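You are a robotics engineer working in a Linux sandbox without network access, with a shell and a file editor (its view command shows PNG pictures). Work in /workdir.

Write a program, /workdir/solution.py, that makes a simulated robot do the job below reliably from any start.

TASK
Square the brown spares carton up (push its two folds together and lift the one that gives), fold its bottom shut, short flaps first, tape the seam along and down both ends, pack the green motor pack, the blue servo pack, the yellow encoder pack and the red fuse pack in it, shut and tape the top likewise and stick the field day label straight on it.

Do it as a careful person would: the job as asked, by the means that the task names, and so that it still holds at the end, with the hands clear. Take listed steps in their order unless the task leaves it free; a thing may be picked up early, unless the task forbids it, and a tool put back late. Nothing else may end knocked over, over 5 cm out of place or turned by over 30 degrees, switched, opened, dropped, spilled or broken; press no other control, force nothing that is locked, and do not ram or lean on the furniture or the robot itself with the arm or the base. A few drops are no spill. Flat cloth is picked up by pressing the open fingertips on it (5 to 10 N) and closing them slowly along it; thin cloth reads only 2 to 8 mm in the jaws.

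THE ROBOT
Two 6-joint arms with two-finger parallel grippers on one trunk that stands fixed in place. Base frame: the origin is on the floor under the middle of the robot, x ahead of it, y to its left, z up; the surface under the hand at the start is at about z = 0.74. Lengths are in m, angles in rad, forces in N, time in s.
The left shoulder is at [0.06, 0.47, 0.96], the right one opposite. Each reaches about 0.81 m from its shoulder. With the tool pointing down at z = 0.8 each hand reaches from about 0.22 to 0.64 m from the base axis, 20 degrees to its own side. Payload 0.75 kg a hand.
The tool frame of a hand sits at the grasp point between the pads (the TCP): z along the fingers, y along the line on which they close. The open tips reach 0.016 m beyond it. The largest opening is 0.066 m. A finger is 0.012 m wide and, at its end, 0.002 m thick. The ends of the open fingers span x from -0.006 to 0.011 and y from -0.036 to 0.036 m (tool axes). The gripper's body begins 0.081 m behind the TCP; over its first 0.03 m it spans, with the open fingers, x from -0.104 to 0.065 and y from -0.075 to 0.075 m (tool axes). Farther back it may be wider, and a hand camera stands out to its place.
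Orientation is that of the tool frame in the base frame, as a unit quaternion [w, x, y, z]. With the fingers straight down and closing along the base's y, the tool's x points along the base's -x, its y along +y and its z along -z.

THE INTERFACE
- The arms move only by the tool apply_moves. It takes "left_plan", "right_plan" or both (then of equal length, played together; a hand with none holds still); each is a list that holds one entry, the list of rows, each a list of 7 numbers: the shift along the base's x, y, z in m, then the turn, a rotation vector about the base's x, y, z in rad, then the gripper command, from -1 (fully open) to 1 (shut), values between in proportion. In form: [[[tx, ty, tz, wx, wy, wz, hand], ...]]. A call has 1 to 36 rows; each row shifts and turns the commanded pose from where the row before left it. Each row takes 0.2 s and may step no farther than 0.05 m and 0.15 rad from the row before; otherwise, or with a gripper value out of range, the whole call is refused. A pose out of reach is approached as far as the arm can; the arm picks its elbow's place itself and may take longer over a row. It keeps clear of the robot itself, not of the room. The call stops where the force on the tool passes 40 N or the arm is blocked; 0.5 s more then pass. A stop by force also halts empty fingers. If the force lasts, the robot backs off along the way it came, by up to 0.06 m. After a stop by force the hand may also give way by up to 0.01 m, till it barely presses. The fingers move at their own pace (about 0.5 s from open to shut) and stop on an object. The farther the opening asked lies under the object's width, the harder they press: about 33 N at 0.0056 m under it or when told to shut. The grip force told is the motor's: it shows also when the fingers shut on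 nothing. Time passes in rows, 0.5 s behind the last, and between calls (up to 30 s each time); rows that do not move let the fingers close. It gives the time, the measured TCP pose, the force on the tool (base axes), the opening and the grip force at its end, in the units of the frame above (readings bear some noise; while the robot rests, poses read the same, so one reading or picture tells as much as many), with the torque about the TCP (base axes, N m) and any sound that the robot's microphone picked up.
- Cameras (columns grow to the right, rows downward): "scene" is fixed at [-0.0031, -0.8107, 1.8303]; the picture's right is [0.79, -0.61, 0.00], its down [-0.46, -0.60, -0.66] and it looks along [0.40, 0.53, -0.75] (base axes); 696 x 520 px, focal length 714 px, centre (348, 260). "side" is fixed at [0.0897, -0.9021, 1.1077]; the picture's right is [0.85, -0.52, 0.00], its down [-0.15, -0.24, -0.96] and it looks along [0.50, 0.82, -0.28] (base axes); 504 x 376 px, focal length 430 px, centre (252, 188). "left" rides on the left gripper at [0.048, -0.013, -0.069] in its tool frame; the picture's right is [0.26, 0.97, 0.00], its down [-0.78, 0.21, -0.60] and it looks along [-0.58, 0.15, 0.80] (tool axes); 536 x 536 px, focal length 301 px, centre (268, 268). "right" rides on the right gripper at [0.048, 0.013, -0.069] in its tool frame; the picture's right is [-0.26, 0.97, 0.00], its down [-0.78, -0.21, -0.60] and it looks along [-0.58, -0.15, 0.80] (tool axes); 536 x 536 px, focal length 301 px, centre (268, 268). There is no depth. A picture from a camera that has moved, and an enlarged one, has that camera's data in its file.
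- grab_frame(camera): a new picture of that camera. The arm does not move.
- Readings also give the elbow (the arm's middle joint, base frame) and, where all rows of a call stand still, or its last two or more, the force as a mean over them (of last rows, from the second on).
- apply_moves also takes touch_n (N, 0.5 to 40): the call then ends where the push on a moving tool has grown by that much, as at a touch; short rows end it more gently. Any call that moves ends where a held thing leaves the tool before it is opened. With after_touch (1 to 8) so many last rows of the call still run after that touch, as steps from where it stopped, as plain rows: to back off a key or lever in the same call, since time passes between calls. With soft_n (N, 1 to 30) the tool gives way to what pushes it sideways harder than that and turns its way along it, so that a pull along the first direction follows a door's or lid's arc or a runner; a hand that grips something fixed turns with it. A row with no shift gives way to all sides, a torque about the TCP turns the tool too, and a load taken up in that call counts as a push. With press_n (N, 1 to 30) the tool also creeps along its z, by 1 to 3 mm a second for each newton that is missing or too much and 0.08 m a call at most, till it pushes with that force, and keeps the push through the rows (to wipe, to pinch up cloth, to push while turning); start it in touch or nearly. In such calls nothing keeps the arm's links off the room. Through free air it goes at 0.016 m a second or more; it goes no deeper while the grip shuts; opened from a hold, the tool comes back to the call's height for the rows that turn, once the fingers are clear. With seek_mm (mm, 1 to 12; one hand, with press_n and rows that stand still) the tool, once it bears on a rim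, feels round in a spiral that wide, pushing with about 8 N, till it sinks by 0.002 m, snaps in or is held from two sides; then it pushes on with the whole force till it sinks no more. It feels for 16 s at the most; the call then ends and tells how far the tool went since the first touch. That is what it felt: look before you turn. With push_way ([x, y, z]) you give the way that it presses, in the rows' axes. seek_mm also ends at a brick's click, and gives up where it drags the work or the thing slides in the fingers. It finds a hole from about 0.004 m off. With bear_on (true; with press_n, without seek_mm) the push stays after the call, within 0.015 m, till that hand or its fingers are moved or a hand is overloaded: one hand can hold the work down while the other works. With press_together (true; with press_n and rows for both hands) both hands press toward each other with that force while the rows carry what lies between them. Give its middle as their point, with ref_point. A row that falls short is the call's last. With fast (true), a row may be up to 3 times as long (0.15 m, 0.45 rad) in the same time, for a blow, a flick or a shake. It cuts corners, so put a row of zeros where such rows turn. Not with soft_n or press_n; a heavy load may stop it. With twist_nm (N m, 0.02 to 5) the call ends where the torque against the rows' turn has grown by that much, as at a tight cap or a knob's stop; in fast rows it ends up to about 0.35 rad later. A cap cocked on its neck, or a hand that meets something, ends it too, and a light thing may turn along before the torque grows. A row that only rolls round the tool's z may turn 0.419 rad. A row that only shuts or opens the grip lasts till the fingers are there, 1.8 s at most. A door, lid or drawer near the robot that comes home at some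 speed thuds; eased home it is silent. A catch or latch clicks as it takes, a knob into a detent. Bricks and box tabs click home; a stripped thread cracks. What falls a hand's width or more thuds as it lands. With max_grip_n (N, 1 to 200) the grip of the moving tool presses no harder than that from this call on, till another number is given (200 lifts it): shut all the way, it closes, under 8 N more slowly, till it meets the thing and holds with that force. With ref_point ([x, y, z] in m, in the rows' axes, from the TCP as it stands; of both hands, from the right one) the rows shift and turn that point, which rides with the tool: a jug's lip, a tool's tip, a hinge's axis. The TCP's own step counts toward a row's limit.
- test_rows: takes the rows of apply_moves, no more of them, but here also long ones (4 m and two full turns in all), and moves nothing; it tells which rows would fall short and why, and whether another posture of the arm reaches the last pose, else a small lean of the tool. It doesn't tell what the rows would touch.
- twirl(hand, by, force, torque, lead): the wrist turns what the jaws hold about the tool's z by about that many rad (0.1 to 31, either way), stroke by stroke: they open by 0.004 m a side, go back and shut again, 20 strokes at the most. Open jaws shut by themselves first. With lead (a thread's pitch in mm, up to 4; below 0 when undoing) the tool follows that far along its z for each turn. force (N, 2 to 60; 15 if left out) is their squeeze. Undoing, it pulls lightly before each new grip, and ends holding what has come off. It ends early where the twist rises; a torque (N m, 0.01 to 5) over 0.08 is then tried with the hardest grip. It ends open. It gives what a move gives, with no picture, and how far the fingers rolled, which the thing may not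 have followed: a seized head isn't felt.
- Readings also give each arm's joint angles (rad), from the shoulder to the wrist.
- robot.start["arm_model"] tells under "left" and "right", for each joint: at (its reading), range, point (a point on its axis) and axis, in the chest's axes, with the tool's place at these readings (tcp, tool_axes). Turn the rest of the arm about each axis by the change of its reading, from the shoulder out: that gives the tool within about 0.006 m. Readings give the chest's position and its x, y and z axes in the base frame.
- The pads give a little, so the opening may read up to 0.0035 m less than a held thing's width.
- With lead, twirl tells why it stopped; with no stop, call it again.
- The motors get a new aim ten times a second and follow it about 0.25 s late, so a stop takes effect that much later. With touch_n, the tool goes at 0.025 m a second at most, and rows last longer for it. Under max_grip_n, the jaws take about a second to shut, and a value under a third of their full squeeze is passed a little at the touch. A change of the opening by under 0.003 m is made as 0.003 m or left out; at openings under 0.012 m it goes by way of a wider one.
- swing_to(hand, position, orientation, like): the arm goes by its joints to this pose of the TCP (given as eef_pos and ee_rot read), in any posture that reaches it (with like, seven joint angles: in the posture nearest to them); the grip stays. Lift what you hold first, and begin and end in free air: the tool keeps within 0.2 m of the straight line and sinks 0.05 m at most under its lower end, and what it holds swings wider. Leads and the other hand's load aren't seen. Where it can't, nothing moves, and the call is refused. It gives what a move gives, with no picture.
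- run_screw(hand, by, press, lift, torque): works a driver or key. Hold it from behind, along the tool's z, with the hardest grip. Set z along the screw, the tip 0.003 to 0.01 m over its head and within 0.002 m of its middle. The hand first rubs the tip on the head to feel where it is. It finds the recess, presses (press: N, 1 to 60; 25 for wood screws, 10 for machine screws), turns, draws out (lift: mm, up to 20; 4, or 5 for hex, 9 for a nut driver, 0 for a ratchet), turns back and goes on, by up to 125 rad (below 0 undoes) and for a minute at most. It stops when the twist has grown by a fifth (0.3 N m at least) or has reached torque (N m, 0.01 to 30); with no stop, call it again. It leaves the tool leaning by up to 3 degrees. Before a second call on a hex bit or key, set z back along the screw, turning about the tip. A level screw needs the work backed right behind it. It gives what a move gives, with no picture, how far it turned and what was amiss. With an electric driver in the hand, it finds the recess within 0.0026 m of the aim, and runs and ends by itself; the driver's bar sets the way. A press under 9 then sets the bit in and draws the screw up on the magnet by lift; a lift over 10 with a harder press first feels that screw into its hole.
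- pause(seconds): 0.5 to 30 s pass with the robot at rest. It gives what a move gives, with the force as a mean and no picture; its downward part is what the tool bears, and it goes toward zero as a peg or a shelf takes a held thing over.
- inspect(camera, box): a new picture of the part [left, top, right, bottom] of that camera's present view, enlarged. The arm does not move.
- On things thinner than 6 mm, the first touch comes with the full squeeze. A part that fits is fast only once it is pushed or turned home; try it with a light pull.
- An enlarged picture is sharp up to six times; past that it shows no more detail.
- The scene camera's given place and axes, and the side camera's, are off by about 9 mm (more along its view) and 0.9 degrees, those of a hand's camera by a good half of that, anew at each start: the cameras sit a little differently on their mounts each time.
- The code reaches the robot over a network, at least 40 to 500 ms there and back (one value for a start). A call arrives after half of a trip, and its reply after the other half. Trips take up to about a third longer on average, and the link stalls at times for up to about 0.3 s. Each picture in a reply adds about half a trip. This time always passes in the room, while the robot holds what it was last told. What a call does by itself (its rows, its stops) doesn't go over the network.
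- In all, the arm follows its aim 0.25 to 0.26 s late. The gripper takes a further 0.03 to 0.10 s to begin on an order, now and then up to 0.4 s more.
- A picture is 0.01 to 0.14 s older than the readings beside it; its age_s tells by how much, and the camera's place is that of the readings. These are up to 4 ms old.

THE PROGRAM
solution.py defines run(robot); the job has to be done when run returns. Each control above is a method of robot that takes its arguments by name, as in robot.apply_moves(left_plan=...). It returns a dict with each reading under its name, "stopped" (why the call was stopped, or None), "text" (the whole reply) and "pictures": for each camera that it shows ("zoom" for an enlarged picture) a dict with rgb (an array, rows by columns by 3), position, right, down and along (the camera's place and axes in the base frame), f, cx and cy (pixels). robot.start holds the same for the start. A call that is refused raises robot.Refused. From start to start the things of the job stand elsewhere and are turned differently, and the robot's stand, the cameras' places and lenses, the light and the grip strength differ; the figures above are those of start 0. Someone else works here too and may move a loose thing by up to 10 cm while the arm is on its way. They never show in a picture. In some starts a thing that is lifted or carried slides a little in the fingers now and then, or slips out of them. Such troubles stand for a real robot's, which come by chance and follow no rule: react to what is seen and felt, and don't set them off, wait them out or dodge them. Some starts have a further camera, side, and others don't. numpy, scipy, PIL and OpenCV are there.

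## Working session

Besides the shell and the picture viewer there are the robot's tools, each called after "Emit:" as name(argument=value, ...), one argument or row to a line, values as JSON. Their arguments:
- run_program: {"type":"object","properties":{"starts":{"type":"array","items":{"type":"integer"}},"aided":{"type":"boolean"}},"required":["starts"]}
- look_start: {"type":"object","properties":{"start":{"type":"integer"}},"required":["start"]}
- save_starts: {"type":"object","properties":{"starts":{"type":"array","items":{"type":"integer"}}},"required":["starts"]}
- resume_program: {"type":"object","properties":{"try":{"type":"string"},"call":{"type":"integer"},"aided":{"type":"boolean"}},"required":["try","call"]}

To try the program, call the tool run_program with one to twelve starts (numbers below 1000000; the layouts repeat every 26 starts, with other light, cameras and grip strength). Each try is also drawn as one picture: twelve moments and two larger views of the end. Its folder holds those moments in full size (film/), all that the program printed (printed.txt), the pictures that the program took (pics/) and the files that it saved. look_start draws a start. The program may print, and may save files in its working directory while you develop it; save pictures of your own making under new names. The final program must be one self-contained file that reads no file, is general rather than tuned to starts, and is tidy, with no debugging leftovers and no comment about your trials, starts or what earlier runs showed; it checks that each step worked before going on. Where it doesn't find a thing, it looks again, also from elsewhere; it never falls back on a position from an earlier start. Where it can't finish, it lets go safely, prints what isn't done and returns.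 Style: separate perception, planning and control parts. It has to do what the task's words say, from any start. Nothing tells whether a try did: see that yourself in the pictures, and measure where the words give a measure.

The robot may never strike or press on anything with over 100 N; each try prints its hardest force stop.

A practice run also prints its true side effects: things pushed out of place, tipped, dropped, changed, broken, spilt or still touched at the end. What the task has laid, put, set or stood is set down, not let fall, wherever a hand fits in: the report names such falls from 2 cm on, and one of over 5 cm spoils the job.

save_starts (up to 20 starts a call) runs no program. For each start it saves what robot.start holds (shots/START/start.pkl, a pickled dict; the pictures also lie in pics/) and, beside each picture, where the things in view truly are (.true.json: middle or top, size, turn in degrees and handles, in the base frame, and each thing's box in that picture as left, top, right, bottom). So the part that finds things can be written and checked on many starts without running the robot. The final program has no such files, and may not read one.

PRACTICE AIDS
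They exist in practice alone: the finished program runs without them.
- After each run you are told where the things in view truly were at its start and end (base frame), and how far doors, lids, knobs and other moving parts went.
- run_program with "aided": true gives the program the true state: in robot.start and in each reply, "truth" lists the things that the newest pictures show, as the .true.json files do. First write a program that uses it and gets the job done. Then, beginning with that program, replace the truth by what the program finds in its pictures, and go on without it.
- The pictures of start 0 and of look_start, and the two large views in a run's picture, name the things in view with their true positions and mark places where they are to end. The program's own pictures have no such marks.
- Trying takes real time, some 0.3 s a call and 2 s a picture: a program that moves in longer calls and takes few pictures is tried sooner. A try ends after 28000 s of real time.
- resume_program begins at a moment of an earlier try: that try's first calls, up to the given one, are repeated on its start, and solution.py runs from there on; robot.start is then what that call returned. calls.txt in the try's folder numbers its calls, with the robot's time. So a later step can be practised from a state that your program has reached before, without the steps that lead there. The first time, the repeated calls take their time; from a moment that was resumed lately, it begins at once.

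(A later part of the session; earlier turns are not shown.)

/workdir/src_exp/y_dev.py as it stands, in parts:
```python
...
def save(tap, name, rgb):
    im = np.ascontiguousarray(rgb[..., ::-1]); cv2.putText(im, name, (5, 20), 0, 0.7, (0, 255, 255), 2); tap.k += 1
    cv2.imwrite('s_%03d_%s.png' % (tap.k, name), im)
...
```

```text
truly, at the start (base frame, m): brown spares carton middle [0.435, -0.276, 0.742], turned -90.0 degrees; green motor pack middle [0.366, -0.109, 0.76], turned -2.0 degrees; brown spares carton inside top [0.39, -0.276, 0.818], turned -90.0 degrees; blue servo pack middle [0.394, -0.002, 0.757], turned 76.0 degrees; yellow encoder pack middle [0.46, 0.115, 0.759], turned 63.0 degrees; red fuse pack middle [0.351, 0.148, 0.752], turned 47.0 degrees; field day label middle [0.635, -0.144, 0.815], turned -86.0 degrees; brown spares carton left bottom flap middle [0.35, -0.241, 0.748], turned to 0.0 degrees (shut 90.0, open 0.0); brown spares carton front bottom flap middle [0.346, -0.276, 0.742], turned to 0.0 degrees (shut 90.0, open 0.0); brown spares carton left wall middle [0.435, -0.241, 0.748], turned to 2.0 degrees (shut 90.0, open 0.0); brown spares carton back bottom flap middle [0.346, -0.426, 0.751], turned to 0.0 degrees (shut 90.0, open 0.0); brown spares carton back wall middle [0.434, -0.426, 0.751], turned to 178.0 degrees (shut 90.0, open 0.0); brown spares carton right bottom flap middle [0.35, -0.461, 0.744], turned to -0.0 degrees (shut 90.0, open 0.0); brown spares carton left top flap middle [0.52, -0.241, 0.748], turned to 0.0 degrees (shut 90.0, open 0.0); brown spares carton front top flap middle [0.523, -0.276, 0.742], turned to 0.0 degrees (shut 90.0, open 0.0); brown spares carton right wall middle [0.434, -0.461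, 0.744], turned to 2.0 degrees (shut 90.0, open 0.0)
truly, at the end (base frame, m): brown spares carton middle [0.417, 0.052, 0.792], turned -74.0 degrees; green motor pack middle [0.378, 0.036, 0.767], turned 106.0 degrees; blue servo pack middle [0.31, 0.017, 0.76], turned 107.0 degrees; yellow encoder pack middle [0.314, 0.021, 0.796], turned -163.0 degrees; field day label middle [0.316, 0.019, 0.845], turned 17.0 degrees; brown spares carton left top flap middle [0.325, 0.099, 0.837], turned to 93.6 degrees (shut 90.0, open 0.0); brown spares carton left wall middle [0.313, 0.135, 0.792], turned to 87.5 degrees (shut 90.0, open 0.0); brown spares carton front top flap middle [0.38, 0.042, 0.843], turned to 90.3 degrees (shut 90.0, open 0.0); brown spares carton right top flap middle [0.363, -0.044, 0.837], turned to 93.8 degrees (shut 90.0, open 0.0); brown spares carton right wall middle [0.375, -0.08, 0.792], turned to 87.5 degrees (shut 90.0, open 0.0); brown spares carton left bottom flap middle [0.325, 0.099, 0.745], turned to 89.7 degrees (shut 90.0, open 0.0); brown spares carton back top flap middle [0.308, 0.014, 0.843], turned to 90.4 degrees (shut 90.0, open 0.0); parcel tape roll middle [0.58, 0.18, 0.764], turned 90.0 degrees; brown spares carton right bottom flap middle [0.363, -0.043, 0.745], turned to 89.7 degrees (shut 90.0, open 0.0); brown spares carton back wall middle [0.271, 0.003, 0.792], turned to 92.5 degrees (shut 90.0, open 0.0)
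truly, parts that move: brown spares carton left bottom flap turns from 90 (shut) to 0 (open) degrees: 0 at the start, 0 to 155.3 on the way, 89.7 at the end; brown spares carton front bottom flap turns from 90 (shut) to 0 (open) degrees: 0 at the start, -25.8 to 90.6 on the way, 90 at the end; brown spares carton left wall turns from 90 (shut) to 0 (open) degrees: 2 at the start, 2 to 135 on the way, 87.5 at the end; brown spares carton back bottom flap turns from 90 (shut) to 0 (open) degrees: 0 at the start, -32.6 to 90.6 on the way, 90 at the end; brown spares carton back wall turns from 90 (shut) to 0 (open) degrees: 178 at the start, 45 to 178 on the way, 92.5 at the end; brown spares carton right bottom flap turns from 90 (shut) to 0 (open) degrees: -0 at the start, -0 to 154.9 on the way, 89.7 at the end; brown spares carton left top flap turns from 90 (shut) to 0 (open) degrees: 0 at the start, 0 to 154.7 on the way, 93.6 at the end; brown spares carton front top flap turns from 90 (shut) to 0 (open) degrees: 0 at the start, -94.1 to 90.4 on the way, 90.3 at the end
The job is done.

start 84: the program ran to its end; ended at 1676 s after 818 calls; force stops 0; side effects: none; picture: runs/113_start84/film.png
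truly, at the start (base frame, m): brown spares carton middle [0.426, -0.277, 0.742], turned -113.0 degrees; green motor pack middle [0.315, -0.064, 0.76], turned -116.0 degrees; brown spares carton inside top [0.385, -0.26, 0.818], turned -113.0 degrees; blue servo pack middle [0.445, 0.026, 0.757], turned -83.0 degrees; yellow encoder pack middle [0.34, 0.073, 0.759], turned -14.0 degrees; red fuse pack middle [0.351, 0.211, 0.752], turned 48.0 degrees; field day label middle [0.564, -0.006, 0.815], turned -91.0 degrees; brown spares carton back wall middle [0.368, -0.415, 0.751], turned to 178.0 degrees (shut 90.0, open 0.0); brown spares carton back top flap middle [0.45, -0.45, 0.751], turned to 0.0 degrees (shut 90.0, open 0.0); brown spares carton right wall middle [0.354, -0.448, 0.744], turned to 2.0 degrees (shut 90.0, open 0.0); brown spares carton right top flap middle [0.433, -0.481, 0.744], turned to -0.0 degrees (shut 90.0, open 0.0); brown spares carton back bottom flap middle [0.286, -0.381, 0.751], turned to 0.0 degrees (shut 90.0, open 0.0); brown spares carton right bottom flap middle [0.276, -0.415, 0.744], turned to -0.0 degrees (shut 90.0, open 0.0); brown spares carton front top flap middle [0.508, -0.311, 0.742], turned to 0.0 degrees (shut 90.0, open 0.0); brown spares carton left wall middle [0.439, -0.245, 0.748], turned to 2.0 degrees (shut 90.0, open 0.0); brown spares carton left top flap middle [0.518, -0.278, 0.748], turned to 0.0 degrees (shut 90.0, open 0.0)
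truly, at the end (base frame, m): brown spares carton middle [0.402, 0.183, 0.792], turned -91.0 degrees; green motor pack middle [0.361, 0.178, 0.767], turned -92.0 degrees; brown spares carton inside top [0.326, 0.185, 0.748], turned -91.0 degrees; blue servo pack middle [0.29, 0.185, 0.76], turned 89.0 degrees; yellow encoder pack middle [0.297, 0.181, 0.796], turned 179.0 degrees; red fuse pack middle [0.361, 0.179, 0.799], turned -2.0 degrees; field day label middle [0.293, 0.188, 0.845], turned 4.0 degrees; brown spares carton left top flap middle [0.329, 0.256, 0.837], turned to 93.3 degrees (shut 90.0, open 0.0); brown spares carton left wall middle [0.328, 0.294, 0.792], turned to 87.5 degrees (shut 90.0, open 0.0); brown spares carton front top flap middle [0.364, 0.184, 0.843], turned to 90.3 degrees (shut 90.0, open 0.0); brown spares carton back top flap middle [0.287, 0.18, 0.843], turned to 90.4 degrees (shut 90.0, open 0.0); brown spares carton back wall middle [0.249, 0.181, 0.792], turned to 92.5 degrees (shut 90.0, open 0.0); brown spares carton left bottom flap middle [0.329, 0.256, 0.745], turned to 89.7 degrees (shut 90.0, open 0.0); brown spares carton right top flap middle [0.322, 0.108, 0.836], turned to 94.0 degrees (shut 90.0, open 0.0); brown spares carton front bottom flap middle [0.364, 0.184, 0.742], turned to 90.0 degrees (shut 90.0, open 0.0); brown spares carton back bottom flap middle [0.287, 0.18, 0.742], turned to 90.0 degrees (shut 90.0, open 0.0)
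truly, parts that move: brown spares carton back wall turns from 90 (shut) to 0 (open) degrees: 178 at the start, 45 to 178 on the way, 92.5 at the end; brown spares carton back top flap turns from 90 (shut) to 0 (open) degrees: 0 at the start, -87.8 to 90.4 on the way, 90.4 at the end; brown spares carton right wall turns from 90 (shut) to 0 (open) degrees: 2 at the start, 2 to 135 on the way, 87.5 at the end; brown spares carton right top flap turns from 90 (shut) to 0 (open) degrees: -0 at the start, -0.1 to 155.2 on the way, 94 at the end; brown spares carton back bottom flap turns from 90 (shut) to 0 (open) degrees: 0 at the start, -34.6 to 90.4 on the way, 90 at the end; brown spares carton right bottom flap turns from 90 (shut) to 0 (open) degrees: -0 at the start, -0 to 155.2 on the way, 89.7 at the end; brown spares carton front top flap turns from 90 (shut) to 0 (open) degrees: 0 at the start, -92.4 to 90.4 on the way, 90.3 at the end; brown spares carton left wall turns from 90 (shut) to 0 (open) degrees: 2 at the start, 2 to 135 on the way, 87.5 at the end
The job is done.
```

```bash
cd /workdir && ls runs/113_start76 runs/113_start76/film runs/113_start76/pics | head -120; tail -60 runs/113_start76/calls.txt | cut -c1-160 | head -5
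```

```text
runs/113_start76:
calls.txt
film
film.png
pics
printed.txt
solution.py

runs/113_start76/film:
00_0s.png
01_25s.png
02_49s.png
03_110s.png
04_144s.png
05_185s.png
06_217s.png
07_274s.png
08_334s.png
09_415s.png
10_496s.png
11_560s.png

runs/113_start76/pics:
000_left.json
000_left.png
000_right.json
000_right.png
000_scene.json
000_scene.png
000_side.json
000_side.png
004_left.json
004_left.png
005_right.json
005_right.png
006_scene.json
006_scene.png
008_left.json
008_left.png
009_right.json
009_right.png
012_left.json
012_left.png
013_right.json
013_right.png
015_left.json
015_left.png
016_right.json
016_right.png
019_left.json
019_left.png
020_right.json
020_right.png
022_left.json
022_left.png
023_right.json
023_right.png
026_left.json
026_left.png
027_right.json
027_right.png
029_left.json
029_left.png
030_right.json
030_right.png
033_left.json
033_left.png
034_right.json
034_right.png
036_left.json
036_left.png
037_right.json
037_right.png
040_left.json
040_left.png
041_right.json
041_right.png
043_left.json
043_left.png
044_right.json
044_right.png
047_left.json
047_left.png
048_right.json
048_right.png
050_left.json
050_left.png
051_right.json
051_right.png
052_scene.json
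052_scene.png
058_left.json
058_left.png
074_left.json
074_left.png
078_left.json
078_left.png
094_left.json
094_left.png
097_left.json
097_left.png
113_left.json
113_left.png
117_left.json
117_left.png
132_left.json
132_left.png
136_right.json
136_right.png
137_scene.json
137_scene.png
144_left.json
144_left.png
147_right.json
147_right.png
149_left.json
149_left.png
167_left.json
167_left.png
170_left.json
305 476.2 s apply_moves
306 476.3 s grab_frame
307 478.7 s apply_moves
308 478.8 s grab_frame
309 481.1 s apply_moves
```

View /workdir/runs/113_start76/film.png

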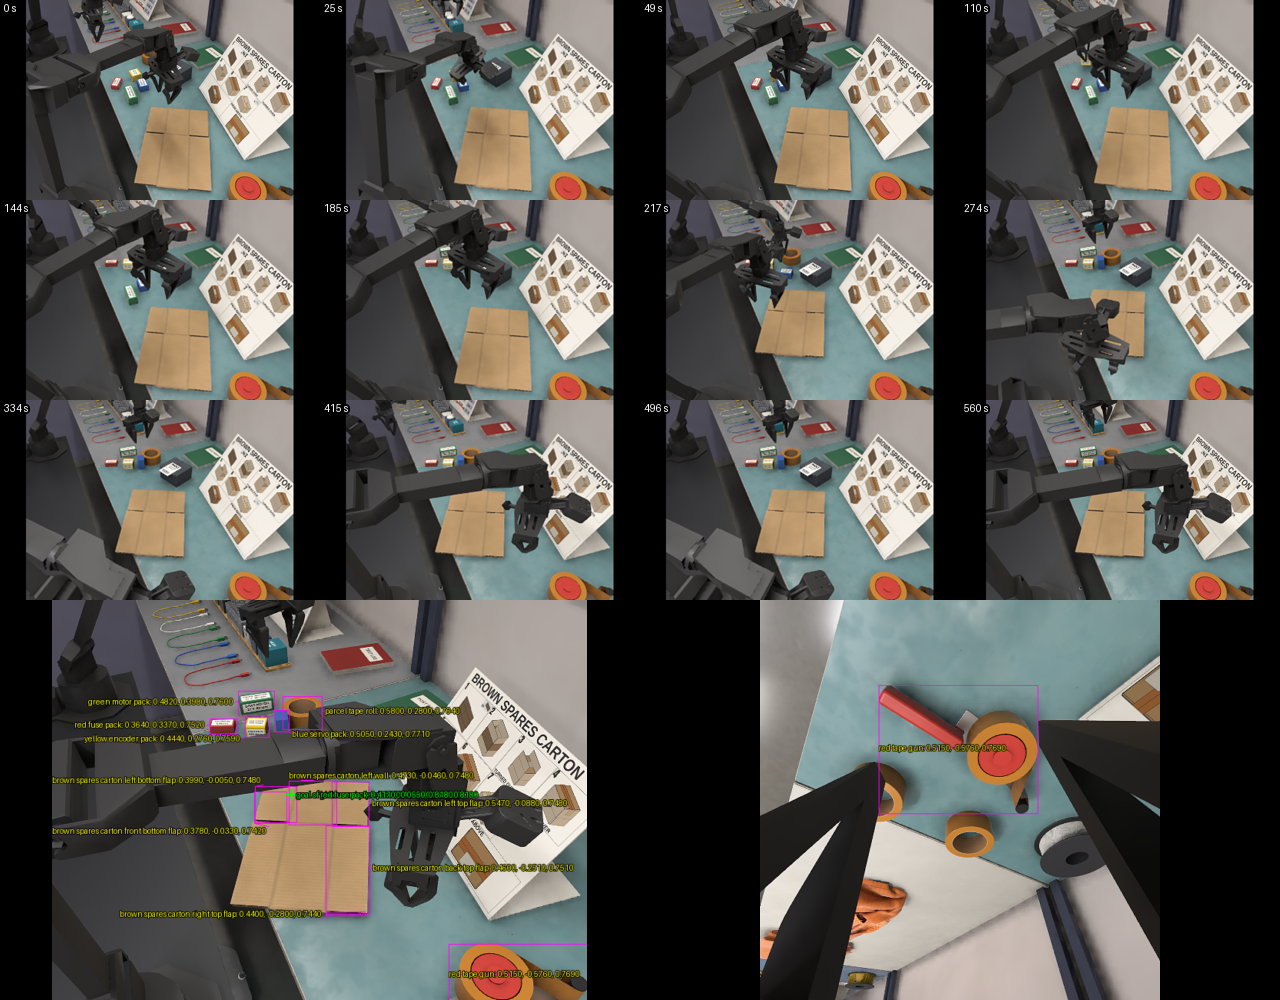

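```bash
cd /workdir && python3 - <<'E'
from PIL import Image
import glob
ims=[]
for s in [73,74,75,77,78,79,80,81,82,83,84]:
    f=sorted(glob.glob(f'runs/113_start{s}/film/*.png'))[-1]
    im=Image.open(f).convert('RGB'); w,h=im.size
    im=im.crop((int(w*.18),int(h*.1),int(w*.72),int(h*.82))).resize((420,420))
    ims.append(im)
M=Image.new('RGB',(420*4,420*3))
for k,im in enumerate(ims): M.paste(im,(420*(k%4),420*(k//4)))
M.save('v/end113.png')
E
grep -n "^def \|^class " src/d_see.py | head -80; sed -n '/^def find_pack/,/^def [a-z_]*(/p' src/d_see.py; grep -n "PACKS" src/b_things.py
```

```text
14:def ramp(values, width):
18:def white_balance(views):
26:class Sight:
81:def enclosed(mask):
90:def silhouette(view, pieces):
103:def covered(sights, pieces, image):
113:def share(sights, pieces, image):
118:def best_sights(sights, pieces, count):
124:def climb(score, start, steps, halvings=5):
144:def fit_shape(sights, colour, shape, start, steps, count=6):
155:def seen_from_above(sights, points, image):
168:def likely_places(sights, colour, size, height, count=3, step=0.004):
196:def find_pack(sights, name, levels=(TABLE,), around=None):
222:def find_flat_carton(sights):
235:def slit_light(sights, frame):
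245:def find_sleeve(sights, guess):
258:def find_carton(sights, guess):
281:def flap_angle(sights, carton, flap, likely):
298:def edge_strength(sight, points, onward, screens):
310:def find_gun(sights):
343:def find_held_gun(sights, guess):
356:def find_feeder(sights, guess=None):
372:def find_label(sights, place):
381:def tape_shown(sight, carton, side):
391:def shown_in_place(sights, colour, thing):
404:def table_edge(sights):
411:def clutter(sights, edge, known, step=0.01):
def find_pack(sights, name, levels=(TABLE,), around=None):
    """The pack as a block that lies at one of these levels, on whichever face; the block's x is its longer side.

    Of look-alikes, one that lies around the given point is favoured.
    """
    a, b, c = PACKS[name]
    found = []
    for level in levels:
        for place in likely_places(sights, name, (a, b), level - TABLE + c / 2, 5):
            near = best_sights(sights, [standing_on(level, (a, b, c), *place).corners()], 5)
            fits = []
            for (size, favour), spun in itertools.product((((a, b, c), 1.0), ((a, c, b), 0.92), ((b, c, a), 0.9)), range(4)):
                values, _ = fit_shape(near, name, lambda v: [standing_on(level, size, *v).corners()],
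                                      place + Z * spun * math.pi / 4, (0.006, 0.006, 0.15))
                block = standing_on(level, size, *values)
                fits.append((favour * covered(near, [block.corners()], lambda s: s.evidence(name)), block))
            amount, block = max(fits, key=lambda fit: fit[0])
            quality = share(near, [block.corners()], lambda s: s.evidence(name))
            printed = share(near, [block.corners()], lambda s: s.view.clear * ramp(0.3 - s.saturation, 0.1)
                            * ramp(s.light - 0.6, 0.2) * (1 - s.colour("mat")))
            if quality > 0.3 and printed > 0.1 and math.dist(values[:2], place[:2]) < 0.05:
                off = 0 if around is None else math.dist(values[:2], around[:2])
                found.append((amount if len(levels) > 1 else quality - 1.5 * off, block))
    return max(found, key=lambda fit: fit[0])[1] if found else None


def find_flat_carton(sights):
62:PACKS = {"green": (0.096, 0.042, 0.040), "blue": (0.062, 0.046, 0.034),
214:COLOURS = {**{name: name for name in PACKS}, "carton": "brown", "gun": "red", "feeder": "white"}
215:TITLES = {**{name: name + " pack" for name in PACKS}, "carton": "carton", "gun": "tape gun", "feeder": "label"}
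```

View /workdir/v/end113.png

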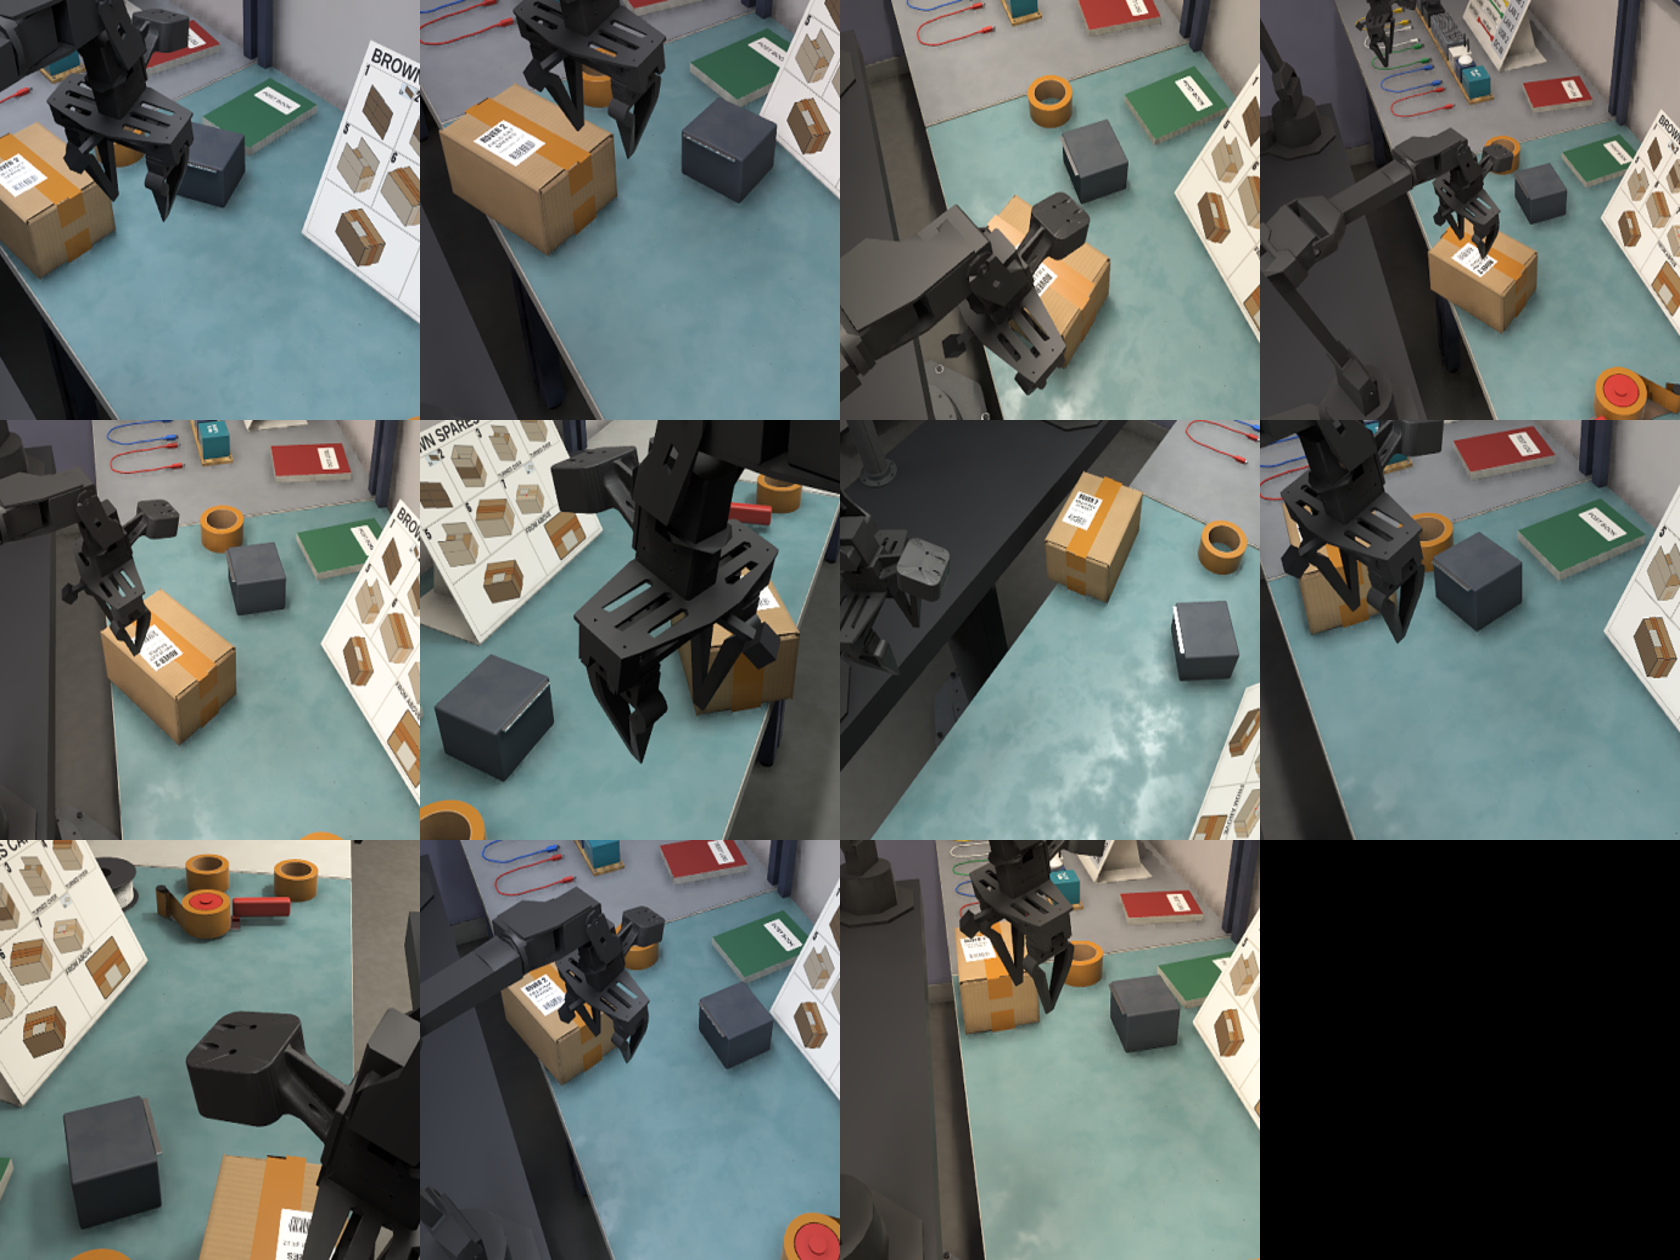

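```bash
cd /workdir && sed -n '/^class Scout/,$p' src/h_hands.py; sed -n 26,122p src/d_see.py; sed -n 165,195p src/d_see.py; ls runs/113_start76/pics | grep png | tail -n +45 | tr '\n' ' '
```

```text
class Scout:
    """Keeps the planner's world up to date by looking at it."""

    def __init__(self, eyes, hands):
        self.eyes, self.hands, self.rig, self.planner = eyes, hands, hands.rig, hands.planner
        self.fallen = {}  # the points of the table over which things have left a hand

    def sights(self, cameras):
        """Pictures from where the cameras are now."""
        return [self.eyes.read(self.eyes.view(camera), np.concatenate(
            [self.hands.balls(side) for side in SIDES if side != camera])) for camera in cameras]

    def look(self, target, sides, distance, around=0, slant=35):
        """Pictures of a target by those of these hands that get to see it, from their shoulders' side or so far round."""
        sights = []
        for side in sides:
            view = side, target, distance, bearing(self.rig[side].model.shoulder - target) + rad(around), slant
            if self.hands.held[side] is None and self.planner.can(self.planner.watch, *view):
                self.hands.begin(self.planner.watch(*view))
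                sights += self.sights([side])
        return sights

    def look_at_end(self, side):
        """A picture of the end of the carton that is toward a hand, and of its top."""
        carton = self.planner.world.things["carton"]
        target = carton.frame((0, SIGN[side] * END, carton.top - 0.01))
        self.hands.begin(self.planner.watch(side, target, 0.24, bearing(target - carton.frame.p), 45))
        return self.sights([side])[0]

    def tell_top_from_bottom(self):
        """The standing carton's outline is the same either way up; tape shows whether its bottom is uppermost."""
        things = self.planner.world.things
        frame = things["carton"].frame
        if not isinstance(things["carton"], TippedCarton):
            things["carton"] = Carton(frame, True, np.radians([90] * 4))
            if not tape_shown(self.look_at_end("left"), things["carton"], "left"):
                things["carton"] = Carton(frame, False, [0] * 4)

    def look_inside(self, name):
        """Find the open carton anew from right above, and a pack if it is in there."""
        world = self.planner.world
        sights = [sight for around in (70, -20)
                  for sight in self.look(world.things["carton"].frame(Z * 0.05), ["right"], 0.29, around, 12)]
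        carton = self.locate("carton", sights=sights)
        tops = [block.corners()[:, 2].max() for block in world.packed.values()]
        block = find_pack(sights, name, TABLE + vec(FLOOR, *tops))
        return block if block and carton.holds(block) else None

    def look_at_label(self):
        """The angle by which the label is askew on the carton; None if it is not on there."""
        sights = self.look(self.planner.world.things["carton"].frame(Z * TALL), SIDES, 0.33, 0, 25)
        place = label_place(self.locate("carton", sights=sights), "left")
        label = find_label(sights, place)
        return label and abs(wrap(label.yaw - place.yaw))

    def sweep(self):
        """Pictures of the whole table."""
        sights = []
        for side, y in (("left", 0.4), ("left", 0.2), ("left", 0), ("right", -0.1), ("right", -0.35), ("right", -0.6)):
            for x, around in ((0.36, 25), (0.54, -25)):
                sights += self.look(vec(x, y, TABLE), [side], 0.36, around)
        return sights + self.sights(["scene"])

    def survey(self):
        """Calibrate the arms and the cameras, and find everything."""
        rig, views = self.rig, []
        for side in SIDES:
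            rig.take_over(side)
            rig.set_jaws(side, MAX_GAP)
        for k, poses in enumerate(zip(*(surveying(side, rig[side].model.shoulder) for side in SIDES))):
            rig.swing({side: rig[side].model.rate([pose], rig[side].aimed)[1] for side, pose in zip(SIDES, poses)})
            views += [self.eyes.view(camera) for camera in SIDES + ("scene",) * (k in (0, len(SURVEY) - 1))]
        sights = self.eyes.calibrate(views)
        if self.chart(sights):
            missing = self.chart(sights + self.sweep())
            if missing:
                raise Trouble("not to be seen: " + ", ".join(TITLES[name] for name in missing))

    def chart(self, sights):
        """Make the world from these pictures; returns the names of the things that they don't show."""
        things = {name: thing for name in COLOURS if (thing := self.find(sights, name))}
        edge = table_edge(sights)
        known = [block for thing in things.values() for block in thing.blocks()]
        self.planner.world = World(edge, things, clutter(sights, edge, known))
        return [name for name in COLOURS if name not in things]

    @staticmethod
    def find(sights, name, around=None, *guesses):
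        if name in PACKS:
            return find_pack(sights, name, (TABLE,), around)
        if name != "carton":
            return find_gun(sights) if name == "gun" else find_feeder(sights, *guesses)
        if not guesses:
            return find_flat_carton(sights)
        fits = [(find_sleeve if isinstance(guess, Sleeve) else find_carton)(sights, guess) for guess in guesses]
        return max(filter(None, fits), default=None, key=lambda fit: covered(sights, fit.pieces(), lambda s: s.evidence("brown")))

    def locate(self, name, sides=None, sights=(), rivals=()):
        """Find a thing anew: in the pictures given, then from near where it was, then all over the table.

        The rivals are other ways in which it may lie.
        """
        things, sights = self.planner.world.things, list(sights)
        target = self.fallen.pop(name, middle(things[name]))
        sides = sides or (SIDES if name == "carton" else ["left" if target[1] > -0.03 else "right"])
        distance = 0.4 if name == "carton" else 0.3
        looks = [functools.partial(self.look, target, sides, distance + more, around)
                 for more, around in ((0, 0), (0.06, 50), (0.06, -50))]
        if name == "gun":
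            looks[0] = lambda: self.look(target, sides, 0.38, 45, 25) + self.look(target, sides, distance)
        for look in [list] * bool(sights) + looks + [self.sweep]:
            sights += look()
            thing = sights and self.find(sights, name, target, things[name], *rivals)
            if name in PACKS and isinstance(things["carton"], Carton):
                if things["carton"].holds(thing) if thing else look is looks[0]:
                    thing = self.look_inside(name)
            if thing:
                things[name] = thing
                return thing
        raise Trouble("the %s is not to be seen" % TITLES[name])

    def stays(self, name, sides):
        """Whether a thing that these hands have come to is where it was taken to be. If not, it is found anew."""
        before = self.planner.world.things[name]
        sights = self.sights([side for side in sides if self.hands.held[side] is None])
        if name not in PACKS and shown_in_place(sights + self.sights(["scene"]), COLOURS[name], before):
            return True
        now = self.locate(name, sights=sights if name in PACKS else ())
        return norm(middle(now) - middle(before)) < 0.015
class Sight:
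    """A placed picture, read as how far each pixel is of each colour. Only the maps that were used last are kept."""

    def __init__(self, view, gains):
        self.view, self.gains = view, gains.astype(np.float32)

    @functools.lru_cache(10)
    def tones(self):
        """Each pixel's hue, saturation and light."""
        rgb = (cv2.GaussianBlur(self.view.rgb.astype(np.float32), (0, 0), 0.7) + 2) * self.gains
        red, blue = np.log(rgb[..., 0] / rgb[..., 1]), np.log(rgb[..., 2] / rgb[..., 1])
        return np.degrees(np.arctan2(blue, red)), np.hypot(red, blue), rgb.max(2) / float(MAT_COLOUR.max())

    @property
    def saturation(self):
        return self.tones()[1]

    @property
    def light(self):
        return self.tones()[2]

    @functools.lru_cache(8)
    def slopes(self):
        """How fast the light changes along the picture's two axes, relative to itself."""
        level = cv2.GaussianBlur(np.log(self.light + 0.05), (0, 0), 0.7)
        return np.dstack([cv2.Sobel(level, -1, *order, scale=1 / 8) for order in ((1, 0), (0, 1))])

    @functools.lru_cache(20)
    def colour(self, name):
        hues, saturation, light = self.tones()
        if name == "white":
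            share = ramp(0.16 - saturation, 0.06) * ramp(light - 1.25, 0.2)
        elif name == "bench":
            share = ramp(0.07 - saturation, 0.03) * ramp(0.3 - np.abs(light - 1.0), 0.1)
        else:
            hue, tolerance, least = HUES[name]
            share = (ramp(tolerance - np.abs(wrap(hues - hue, 360)), 8) * ramp(saturation - least, least / 2)
                     * ramp(light - 0.2, 0.1))
            if name == "mat":
                share *= ramp(0.42 - saturation, 0.06) * ramp(light - 0.4, 0.1)
        return (share * self.view.clear).astype(np.float32)

    @functools.lru_cache(32)
    def evidence(self, name):
        """From 1 where a thing of this colour shows, to -1 where the table does. Print on it counts half."""
        own, mat = self.colour(name), self.colour("mat")
        if name == "white":
            own = cv2.morphologyEx(own, cv2.MORPH_CLOSE, np.ones((9, 9)))
        elif name in PACKS:
            own = np.maximum(own, 0.5 * enclosed(own > 0.5) * (1 - mat))
        against = np.maximum(np.maximum(mat, 0.5 * self.colour("bench")), 0.25)
        signed = (own - against * np.clip(1 - 2 * own, 0, 1) ** 0.5) * self.view.clear
        return cv2.GaussianBlur(signed.astype(np.float32), (0, 0), 1.3)


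def enclosed(mask):
    """The convex hulls of a mask's patches."""
    hulls = np.zeros(mask.shape, np.uint8)
    joined = cv2.morphologyEx(mask.astype(np.uint8), cv2.MORPH_CLOSE, np.ones((5, 5)))
    for outline in cv2.findContours(joined, cv2.RETR_EXTERNAL, cv2.CHAIN_APPROX_SIMPLE)[0]:
        cv2.fillConvexPoly(hulls, cv2.convexHull(outline), 1)
    return hulls


def silhouette(view, pieces):
    """What convex pieces cover in a picture: the slices of their window and a mask of it."""
    local = [view.pose.inv()(points) for points in pieces]
    outlines = [view.centre + view.f * p[:, :2] / np.maximum(p[:, 2:], 0.004) for p in local if p[:, 2].max() > 0.01]
    every = np.concatenate(outlines or [np.zeros((1, 2))])
    low, high = (np.clip(corner, 0, view.clear.shape[::-1]).astype(int) for corner in (every.min(0), every.max(0) + 2))
    mask = np.zeros((high - low)[::-1], np.uint8)
    if mask.size:
        for outline in outlines:
            cv2.fillConvexPoly(mask, cv2.convexHull(((outline - low) * 16).astype(np.int32)), 1, shift=4)
    return (slice(low[1], high[1]), slice(low[0], high[0])), mask


def covered(sights, pieces, image):
    """The sum over all pictures of image(sight) within the pieces' silhouette."""
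    total = 0.0
    for sight in sights:
        window, mask = silhouette(sight.view, pieces)
        if mask.size:
            total += float(np.einsum("ij,ij->", image(sight)[window], mask))
    return total


def share(sights, pieces, image):
    """The mean of image(sight) over the pieces' silhouettes."""
    return covered(sights, pieces, image) / max(covered(sights, pieces, lambda s: s.view.clear.astype(np.float32)), 50)


def best_sights(sights, pieces, count):
    """The pictures that show most of the pieces."""
    areas = [covered([sight], pieces, lambda s: s.view.clear.astype(np.float32)) for sight in sights]
    return [sights[k] for k in np.argsort(areas)[::-1][:count] if areas[k] > 100]

    return total / np.maximum(count, 1), count


def likely_places(sights, colour, size, height, count=3, step=0.004):
    """Where a rectangle of this colour may lie at a height over the table: the best (x, y, yaw)."""
    area, half_x, half_y = WORK_AREA
    points = grid(area.shifted(Z * height), half_x, half_y, step)
    mean, shown = seen_from_above(sights, points, lambda s: s.evidence(colour))
    mean = (mean * shown / (shown + 0.5)).astype(np.float32)
    near = np.minimum(*(np.hypot(points[..., 0] - 0.06, points[..., 1] - y) for y in (0.47, -0.47))) < 0.76
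    half = step * round((norm(size[:2]) / 2 + 0.015) / step)
    cells = grid(Pose(), half, half, step)
    yaws, scores = np.radians(np.arange(-90, 90, 7.5)), []
    for yaw in yaws:
        distance = Block(flat_pose(0, 0, 0, yaw), (size[0], size[1], 1)).distance(cells)
        inside, ring = distance < 0, (distance > 0.005) & (distance < 0.015)
        scores.append(cv2.filter2D(mean, -1, inside / inside.sum())
                      - 0.7 * cv2.filter2D(np.maximum(mean, 0), -1, ring / ring.sum()))
    score, turned, places = np.max(scores, 0) * near * (points[..., 0] < 0.7), np.argmax(scores, 0), []
    while len(places) < count and score.max() > 0.1:
        cell = np.unravel_index(score.argmax(), score.shape)
        places.append((*points[cell][:2], yaws[turned[cell]]))
        score[np.linalg.norm(points - points[cell], axis=2) < 0.7 * size[0]] = 0
    return places


# ======================================================================
# Perception: the things. Each finder returns None where the pictures don't show its thing.
# ======================================================================


144_left.png 147_right.png 149_left.png 167_left.png 170_left.png 172_left.png 174_left.png 176_left.png 178_left.png 181_left.png 183_left.png 185_left.png 187_left.png 189_right.png 191_right.png 194_right.png 196_right.png 198_right.png 200_right.png 201_scene.png 207_left.png 209_left.png 212_left.png 214_left.png 216_left.png 218_left.png 220_left.png 222_left.png 225_left.png 227_left.png 229_right.png 231_right.png 233_right.png 235_right.png 238_right.png 240_right.png 241_scene.png 247_left.png 249_left.png 251_left.png 254_left.png 256_left.png 258_left.png 260_left.png 262_left.png 264_left.png 266_left.png 269_right.png 271_right.png 273_right.png 275_right.png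 277_right.png 279_right.png 280_scene.png 286_left.png 288_left.png 290_left.png 292_left.png 295_left.png 297_left.png 299_left.png 301_left.png 303_left.png 305_left.png 307_right.png 309_right.png 311_right.png 314_right.png 316_right.png 318_right.png 319_scene.png 325_left.png 327_left.png 329_left.png 331_left.png 334_left.png 336_left.png 338_left.png 340_left.png 342_left.png 344_left.png 346_right.png 348_right.png 350_right.png 352_right.png 355_right.png 357_right.png 358_scene.png 364_left.png 366_left.png 368_left.png 370_left.png 372_left.png 375_left.png 377_left.png 379_left.png 381_left.png 383_left.png 385_right.png 387_right.png 389_right.png 391_right.png 393_right.png 395_right.png 396_scene.png 
```

```bash
cd /workdir && sed -n 1,200p src/c_view.py | grep -n "class View" -A45; sed -n '/^class Eyes/,$p' src/g_rig.py; cat runs/113_start76/pics/170_left.json; awk '$1>=140 && $1<=215' runs/113_start76/calls.txt | tr '\n' ';' | cut -c1-2500
```

```text
14:class View:
15-    """A picture with its camera: pose has x to the picture's right, y down and z along the view."""
16-
17-    def __init__(self, picture, camera, arm=None):
18-        self.rgb = np.ascontiguousarray(picture["rgb"], np.uint8)
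19-        self.camera = camera
20-        self.f = float(picture["f"])
21-        self.centre = vec(picture["cx"], picture["cy"]) - 0.5
22-        self.pose = self.given = Pose(picture["position"], axes_zx(picture["along"], picture["right"]))
23-        self.clear = np.ones(self.rgb.shape[:2], np.uint8)
24-        if arm is not None:
25-            self.read, self.mount = arm.read, arm.reported.inv() * self.given
26-            for sign in (1, -1):
27-                finger = arm.reported((FINGER_OUTLINE + Y * arm.gap / 2) * vec(1, sign, 1))
28-                cv2.fillConvexPoly(self.clear, cv2.convexHull(self.project(finger).astype(np.int32)), 0)
29-            dark = cv2.blur(self.rgb.max(2), (3, 3)) < 70
30-            self.clear[dark & (cv2.erode(self.clear, np.ones((61, 61))) == 0)] = 0
31-
32-    def cover(self, balls):
33-        """Leave out what lies behind these balls (x, y, z, radius)."""
34-        depths = self.pose.inv()(balls[:, :3])[:, 2]
35-        for pixel, radius, depth in zip(self.project(balls[:, :3]), balls[:, 3], depths):
36-            if depth > 0.1:
37-                cv2.circle(self.clear, tuple(map(int, pixel)), int(self.f * (radius + 0.01) / depth), 0, -1)
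38-
39-    def project(self, points):
40-        local = self.pose.inv()(points)
41-        return self.centre + self.f * local[..., :2] / np.maximum(local[..., 2:], 1e-3)
42-
43-    def rays(self, pixels):
44-        """Directions through pixels, in the camera's axes."""
45-        flat = (np.asarray(pixels, float) - self.centre) / self.f
46-        return np.concatenate([flat, np.ones(flat.shape[:-1] + (1,))], -1)
47-
48-    def on_level(self, pixels, z):
49-        rays = self.rays(pixels) @ self.pose.R.T
50-        return self.pose.p + rays * (z - self.pose.p[2]) / rays[..., 2:]
51-
52-    def sample(self, points, image=None):
53-        """The picture's values where it shows these points (an array of rows by columns by 3)."""
54-        pixels = self.project(points).astype(np.float32)
55-        return cv2.remap(self.rgb if image is None else image, pixels, None, cv2.INTER_LINEAR)
56-
57-
58-def grid(frame, half_x, half_y, step):
59-    """Points on a frame's xy plane, laid out as a picture: x to the right, y upward."""
class Eyes:
    """Takes pictures and places them with the calibration."""

    def __init__(self, robot, rig):
        self.robot, self.rig = robot, rig
        self.calibration = Calibration({side: rig[side].model for side in SIDES})
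        self.gains = {}

    def view(self, camera):
        return View(self.robot.grab_frame(camera=camera)["pictures"][camera], camera, self.rig.arms.get(camera))

    def read(self, view, hiding=None):
        """The view as a sight, without what lies behind the hiding balls."""
        self.calibration.place(view)
        if hiding is not None:
            view.cover(hiding)
        return Sight(view, self.gains[view.camera])

    def calibrate(self, views):
        if self.calibration.fit(views) > 0.003:
            raise Trouble("the pictures don't agree well enough to calibrate the arms")
        for camera in Calibration.CAMERAS:
            self.gains[camera] = white_balance([view for view in views if view.camera == camera])
        for side in SIDES:
            self.rig[side].correct(self.calibration.offsets(side))
            self.rig.take_over(side)
        return [self.read(view) for view in views]
{"position": [0.2887, 0.3714, 0.9804], "right": [0.1301, 0.9914, 0.0088], "down": [0.738, -0.1028, 0.6669], "along": [0.6621, -0.0803, -0.7451], "f": 301.3, "cx": 268.0, "cy": 268.0, "age_s": 0.046}140 233.9 s swing_to;141 234.7 s swing_to;142 240.6 s apply_moves;143 241.7 s apply_moves;144 241.8 s grab_frame;145 244.3 s apply_moves;146 244.4 s grab_frame;147 247.0 s apply_moves;148 247.1 s grab_frame;149 251.0 s apply_moves;150 251.1 s grab_frame;151 254.6 s apply_moves;152 254.7 s grab_frame;153 256.9 s apply_moves;154 257.0 s grab_frame;155 259.6 s apply_moves;156 259.7 s grab_frame;157 261.9 s apply_moves;158 262.0 s grab_frame;159 264.4 s apply_moves;160 264.5 s grab_frame;161 266.6 s apply_moves;162 266.8 s grab_frame;163 268.5 s apply_moves;164 268.7 s grab_frame;165 271.0 s apply_moves;166 271.2 s grab_frame;167 274.1 s apply_moves;168 274.2 s grab_frame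;169 276.6 s apply_moves;170 276.8 s grab_frame;171 279.7 s apply_moves;172 279.9 s grab_frame;173 282.0 s apply_moves;174 282.2 s grab_frame;175 282.4 s grab_frame;176 285.2 s apply_moves;177 287.0 s apply_moves;178 287.9 s swing_to;179 288.7 s swing_to;180 294.5 s apply_moves;181 294.6 s grab_frame;182 296.3 s apply_moves;183 296.4 s grab_frame;184 298.9 s apply_moves;185 299.1 s grab_frame;186 302.9 s apply_moves;187 303.0 s grab_frame;188 306.9 s apply_moves;189 307.0 s grab_frame;190 309.2 s apply_moves;191 309.3 s grab_frame;192 311.9 s apply_moves;193 312.0 s grab_frame;194 314.2 s apply_moves;195 314.3 s grab_frame;196 316.7 s apply_moves;197 316.8 s grab_frame;198 319.0 s apply_moves;199 319.1 s grab_frame;200 322.9 s apply_moves;201 323.0 s grab_frame;202 325.4 s apply_moves;203 325.5 s grab_frame;204 328.6 s apply_moves;205 328.7 s grab_frame;206 331.1 s apply_moves;207 331.2 s grab_frame;208 334.1 s apply_moves;209 334.3 s grab_frame;210 336.4 s apply_moves;211 336.6 s grab_frame;212 336.8 s grab_frame;213 339.5 s apply_moves;214 341.4 s apply_moves;215 342.2 s swing_to;
```

```bash
cd /workdir && python3 mo.py 4 400 "113_start76/pics/170_left.png" "113_start76/pics/172_left.png" "113_start76/pics/174_left.png" "113_start76/pics/176_left.png" "113_start76/pics/178_left.png" "113_start76/pics/181_left.png" "113_start76/pics/183_left.png" "113_start76/pics/167_left.png" 2>&1 | tail -2; cat exp/full.py; sed -n '/def grasp/,/def gun_grasp/p' src/f_plan.py; sed -n '/^LAYOUT/,/^def [a-z_]*(.*gun/p' src/e_moves.py | head -80; sed -n 60,66p src/b_things.py
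```

```text
8
def hook(job,tap):
    after(job,'meet',lambda: tap.say('met',describe(job.carton),job.rig['right'].force))
    for n in ('bend','finish','carry'): after(job,n,lambda: snap(tap,'c','scene',job.carton.frame((0,0,0.1)),0.5))
    f=Scout.look_at_end
    def g(self,side):
        s=f(self,side); cv2.imwrite('s_%03d_end.png'%tap.n,s.view.rgb[...,::-1]); return s
    Scout.look_at_end=g
    r=Job.recover; n=[0]
    def rec(self):
        snap(tap,'fail','scene'); n[0]+=1
        if n[0]>9: raise SystemExit
        r(self)
    Job.recover=rec
def run(robot):
    try: dev_run(robot, hook=hook)
    except SystemExit: pass
    def grasps(side, block, stowing=False, straight=False):
        """A hand's ways to take a pack, with their costs. The jaws set the pack square to themselves."""
        slants = [(0, 0)] + [(9, 0), (-9, 0), (17, 0), (-17, 0), (0, 14), (0, -14)] * (not straight)
        for tilt, (sideways, askew), spun, play in itertools.product(
                (8, 0, 16) + (24, 32, 40) * (not stowing), slants, map(block.spun, range(4)), (0.026, 0.018, 0.011)):
            width, grip = spun.size[1] + 0.006 * bool(askew), pack_grip(spun.size, tilt)
            if width < 0.056 and not (stowing and spun.size[1] > spun.size[0]):
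                gripped = spun.pose * Pose().turned(turn(Z, rad(askew)) @ turn(X, rad(sideways)), grip(TIP))
                yield (0.012 * abs(tilt - 8) + 0.03 * abs(sideways) + 0.02 * abs(askew)
                       + 20 * (0.026 - play + width - min(block.size[:2])),
                       Grasp(side, Block(gripped, spun.size), grip, min(width + play, MAX_GAP)))

    def grasp(self, name, side, block, stowing=False):
        """The best grasp of a pack: on the table, or in the carton to put it right."""
        carton = self.world.things["carton"]
        inside = isinstance(carton, Carton) and carton.holds(block)

        def margins(grasp):
            yield from self.margins(grasp, (name,) + ("carton",) * inside)
            if inside:
                yield self.world.room_inside(self.balls(side, along(grasp.paths[side]), grasp.gap))

        return choose(self.grasps(side, block, stowing, stowing and not inside), margins, "take the %s pack" % name)

    def first_to_move(self, names):
        """Which of these packs is best moved first, and by which hand. The right one has to hand it over."""
        options = [(cost + 0.25 * (side == "right") - 0.1 * grasp.block.pose.p[1], (name, grasp)) for name in names
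                   for side in SIDES for cost, grasp in self.grasps(side, self.world.things[name])]
        name, grasp = choose(options, lambda option: self.margins(option[1], option[:1]), "take a pack out of the way")
        return name, grasp.side

    def spot(self, name, grasp, suits, costs, grid, overhang=0.0):
        """Where a grasped pack is best put down: a free place that suits. The grid's turns count from facing the arm."""
        shoulder = self.models[grasp.side].shoulder

        def margins(block):
            yield (block.corners()[:, 0].min() + overhang - self.world.edge) / 0.02
            yield (self.world.clearance(outline(block), (name,)) - 0.01) / 0.035
            yield from suits(block)
            yield from self.margins(grasp._replace(block=block), (name,))

        return choose([(costs(place.p) + 0.11 * abs(place.yaw),
                        standing_on(TABLE, grasp.block.size, *place.p[:2], bearing(shoulder - place.p) + place.yaw))
                       for place in places(*grid)], margins, "put the %s pack down" % name)

    def handing_over(self, name, grasp):
        """Where a grasped pack is put down for the other hand to take it. If room is short, it may jut over the edge."""
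        taker = OTHER[grasp.side]

        def suits(block):
            yield (0.64 - norm((block.pose.p - self.models[taker].shoulder)[:2])) / 0.04
            yield max(min(self.margins(Grasp(taker, spun, pack_grip(spun.size), MAX_GAP), (name,)))
                      for spun in map(block.spun, range(4)) if spun.size[1] <= spun.size[0])

        def costs(point):
            return norm((point - MIDDLE)[:2])

        with contextlib.suppress(Trouble):
            return self.spot(name, grasp, suits, costs, TABLE_GRID)
        return self.spot(name, grasp, suits, costs, ((0.28, 0.46, 0.01), (-0.03, 0.11, 0.01), (-90, 90, 22.5)), 0.01)

    def blocking(self, name, side):
        """The pack that lies nearest to the middle, if there is no room to hand this one over."""
        things = self.world.things
        if self.can(self.handing_over, name, self.grasp(name, side, things[name])):
            return None
        distances = {other: norm(middle(things[other]) - MIDDLE) for other in PACKS if other in things and other != name}
        return min((other for other in distances if distances[other] < 0.22), default=None, key=distances.get)

    def in_the_way(self, name, traffic, work):
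        """Whether a pack lies in the traffic, or will be out of reach once the carton stands at its work place."""
        block, later = self.world.things[name], self.with_carton(Carton(work, False, np.radians((0, 0, -60, -60))))
        return distance_from(block, traffic) < 0.01 or not (self.can(later.grasp, name, "left", block)
                                                            or self.can(later.grasp, name, "right", block, True))

    def parking(self, name, grasp, traffic):
        """Where the left hand puts a grasped pack to have it out of the traffic."""
        return self.spot(name, grasp, lambda spot: [(distance_from(spot, traffic) - 0.018) / 0.02],
                         lambda point: 1.5 * norm((point - grasp.block.pose.p)[:2]), TABLE_GRID)

    # ---- the gun

    def gun_grasp(self, carton):
LAYOUT = {"green": (0.029, 0.005), "blue": (0.031, 0.014), "yellow": (0.033, 0.01), "red": (0.036, 0.014)}


def stowed(carton, name, sizes):
    """A pack's frame as the hand lets go of it in the carton, and the block of the room that it then has to lie in.

    It goes on the lower stack. On the floor it lies along the seam and goes in tilted, for the hand to clear the wall;
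    on top it lies across.
    """
    levels = {1: FLOOR, -1: FLOOR}
    for other in itertools.takewhile(name.__ne__, PACKS):
        levels[min(levels, key=levels.get)] += sizes[other][2]
    half, size, (across, play) = min(levels, key=levels.get), sizes[name], LAYOUT[name]
    on_top = levels[half] > FLOOR
    lying = carton.frame * flat_pose(half * across, 0, levels[half] + size[2] / 2, rad(180 if on_top else -90))
    tilt = 0.0 if on_top else rad(10)
    return (lying.turned(turn(carton.frame.R[:, 1], -half * tilt)).shifted(Z * tilt * size[1] / 2),
            Block(lying, size + 2 * (vec(0.011, play, 0.009) if on_top else vec(play, 0.011, 0.009))))


def descent(pose, height=0.09):
    """The way down to a pose along the tool's own axis."""
    return [pose.shifted(-pose.R[:, 2] * height), pose.shifted(-pose.R[:, 2] * 0.03), pose]


def label_grip(pitch, flip, skew=0):
    """The hand's pose in the label's frame as it pinches the free end."""
    R = turn(Z, rad(skew)) @ axes_zx(vec(1, 0, -math.tan(rad(pitch))), flip * Y)
    return tip_at(R, vec(0.018 - LABEL[0] / 2, 0, -0.003))


def label_place(carton, side):
    """Where a hand lays the label: on the near flap, with the free end toward itself."""
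    return carton.frame * flat_pose(-0.032, 0, carton.top, -SIGN[side] * math.pi / 2)


def peeling(label, flip, skew):
    """Three poses to the label's free end, and three away with it."""
    pose = label * label_grip(20, flip, skew)
    back = -unit(pose.R[:, 2] * (1, 1, 0))
    return ([pose.shifted(0.05 * back + 0.1 * Z), pose.shifted(0.04 * back), pose]
            + [pose.shifted(label.R @ vec(-x, 0, z)) for x, z in ((0.03, 0.015), (0.08, 0.06), (0.08, 0.14))])


def laying(place, flip, skew):
    """Four poses lower the hanging label so that its far end lands first; in three more the fingers draw off it."""
    R = label_grip(35, flip, skew).R

    def pose(height, back=0.0):
        return place * tip_at(R, vec(LABEL[0] / 2 - math.sqrt(0.075 ** 2 - min(height, 0.05) ** 2) - back, 0, height))

    return [pose(0.1), pose(0.055), pose(0.03), pose(0.004), pose(0.006, 0.02), pose(0.015, 0.05), pose(0.08, 0.09)]


def dabbing(place, x, tilt):
    """Parted fingertips press the label on, leaning toward its far end."""
    pose = place * tip_at(lean(X, tilt), X * x)
    return [pose.shifted(Z * 0.015), pose.pushing(-Z * 8), pose.shifted(Z * 0.015)]


PACKS = {"green": (0.096, 0.042, 0.040), "blue": (0.062, 0.046, 0.034),
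         "yellow": (0.054, 0.048, 0.038), "red": (0.066, 0.038, 0.024)}

# The carton: its walls between the creases, and its flaps. The short flaps hinge a little nearer the middle.
LONG, SHORT, TALL, FLAP, BOARD = 0.22, 0.15, 0.102, 0.075, 0.0035
```

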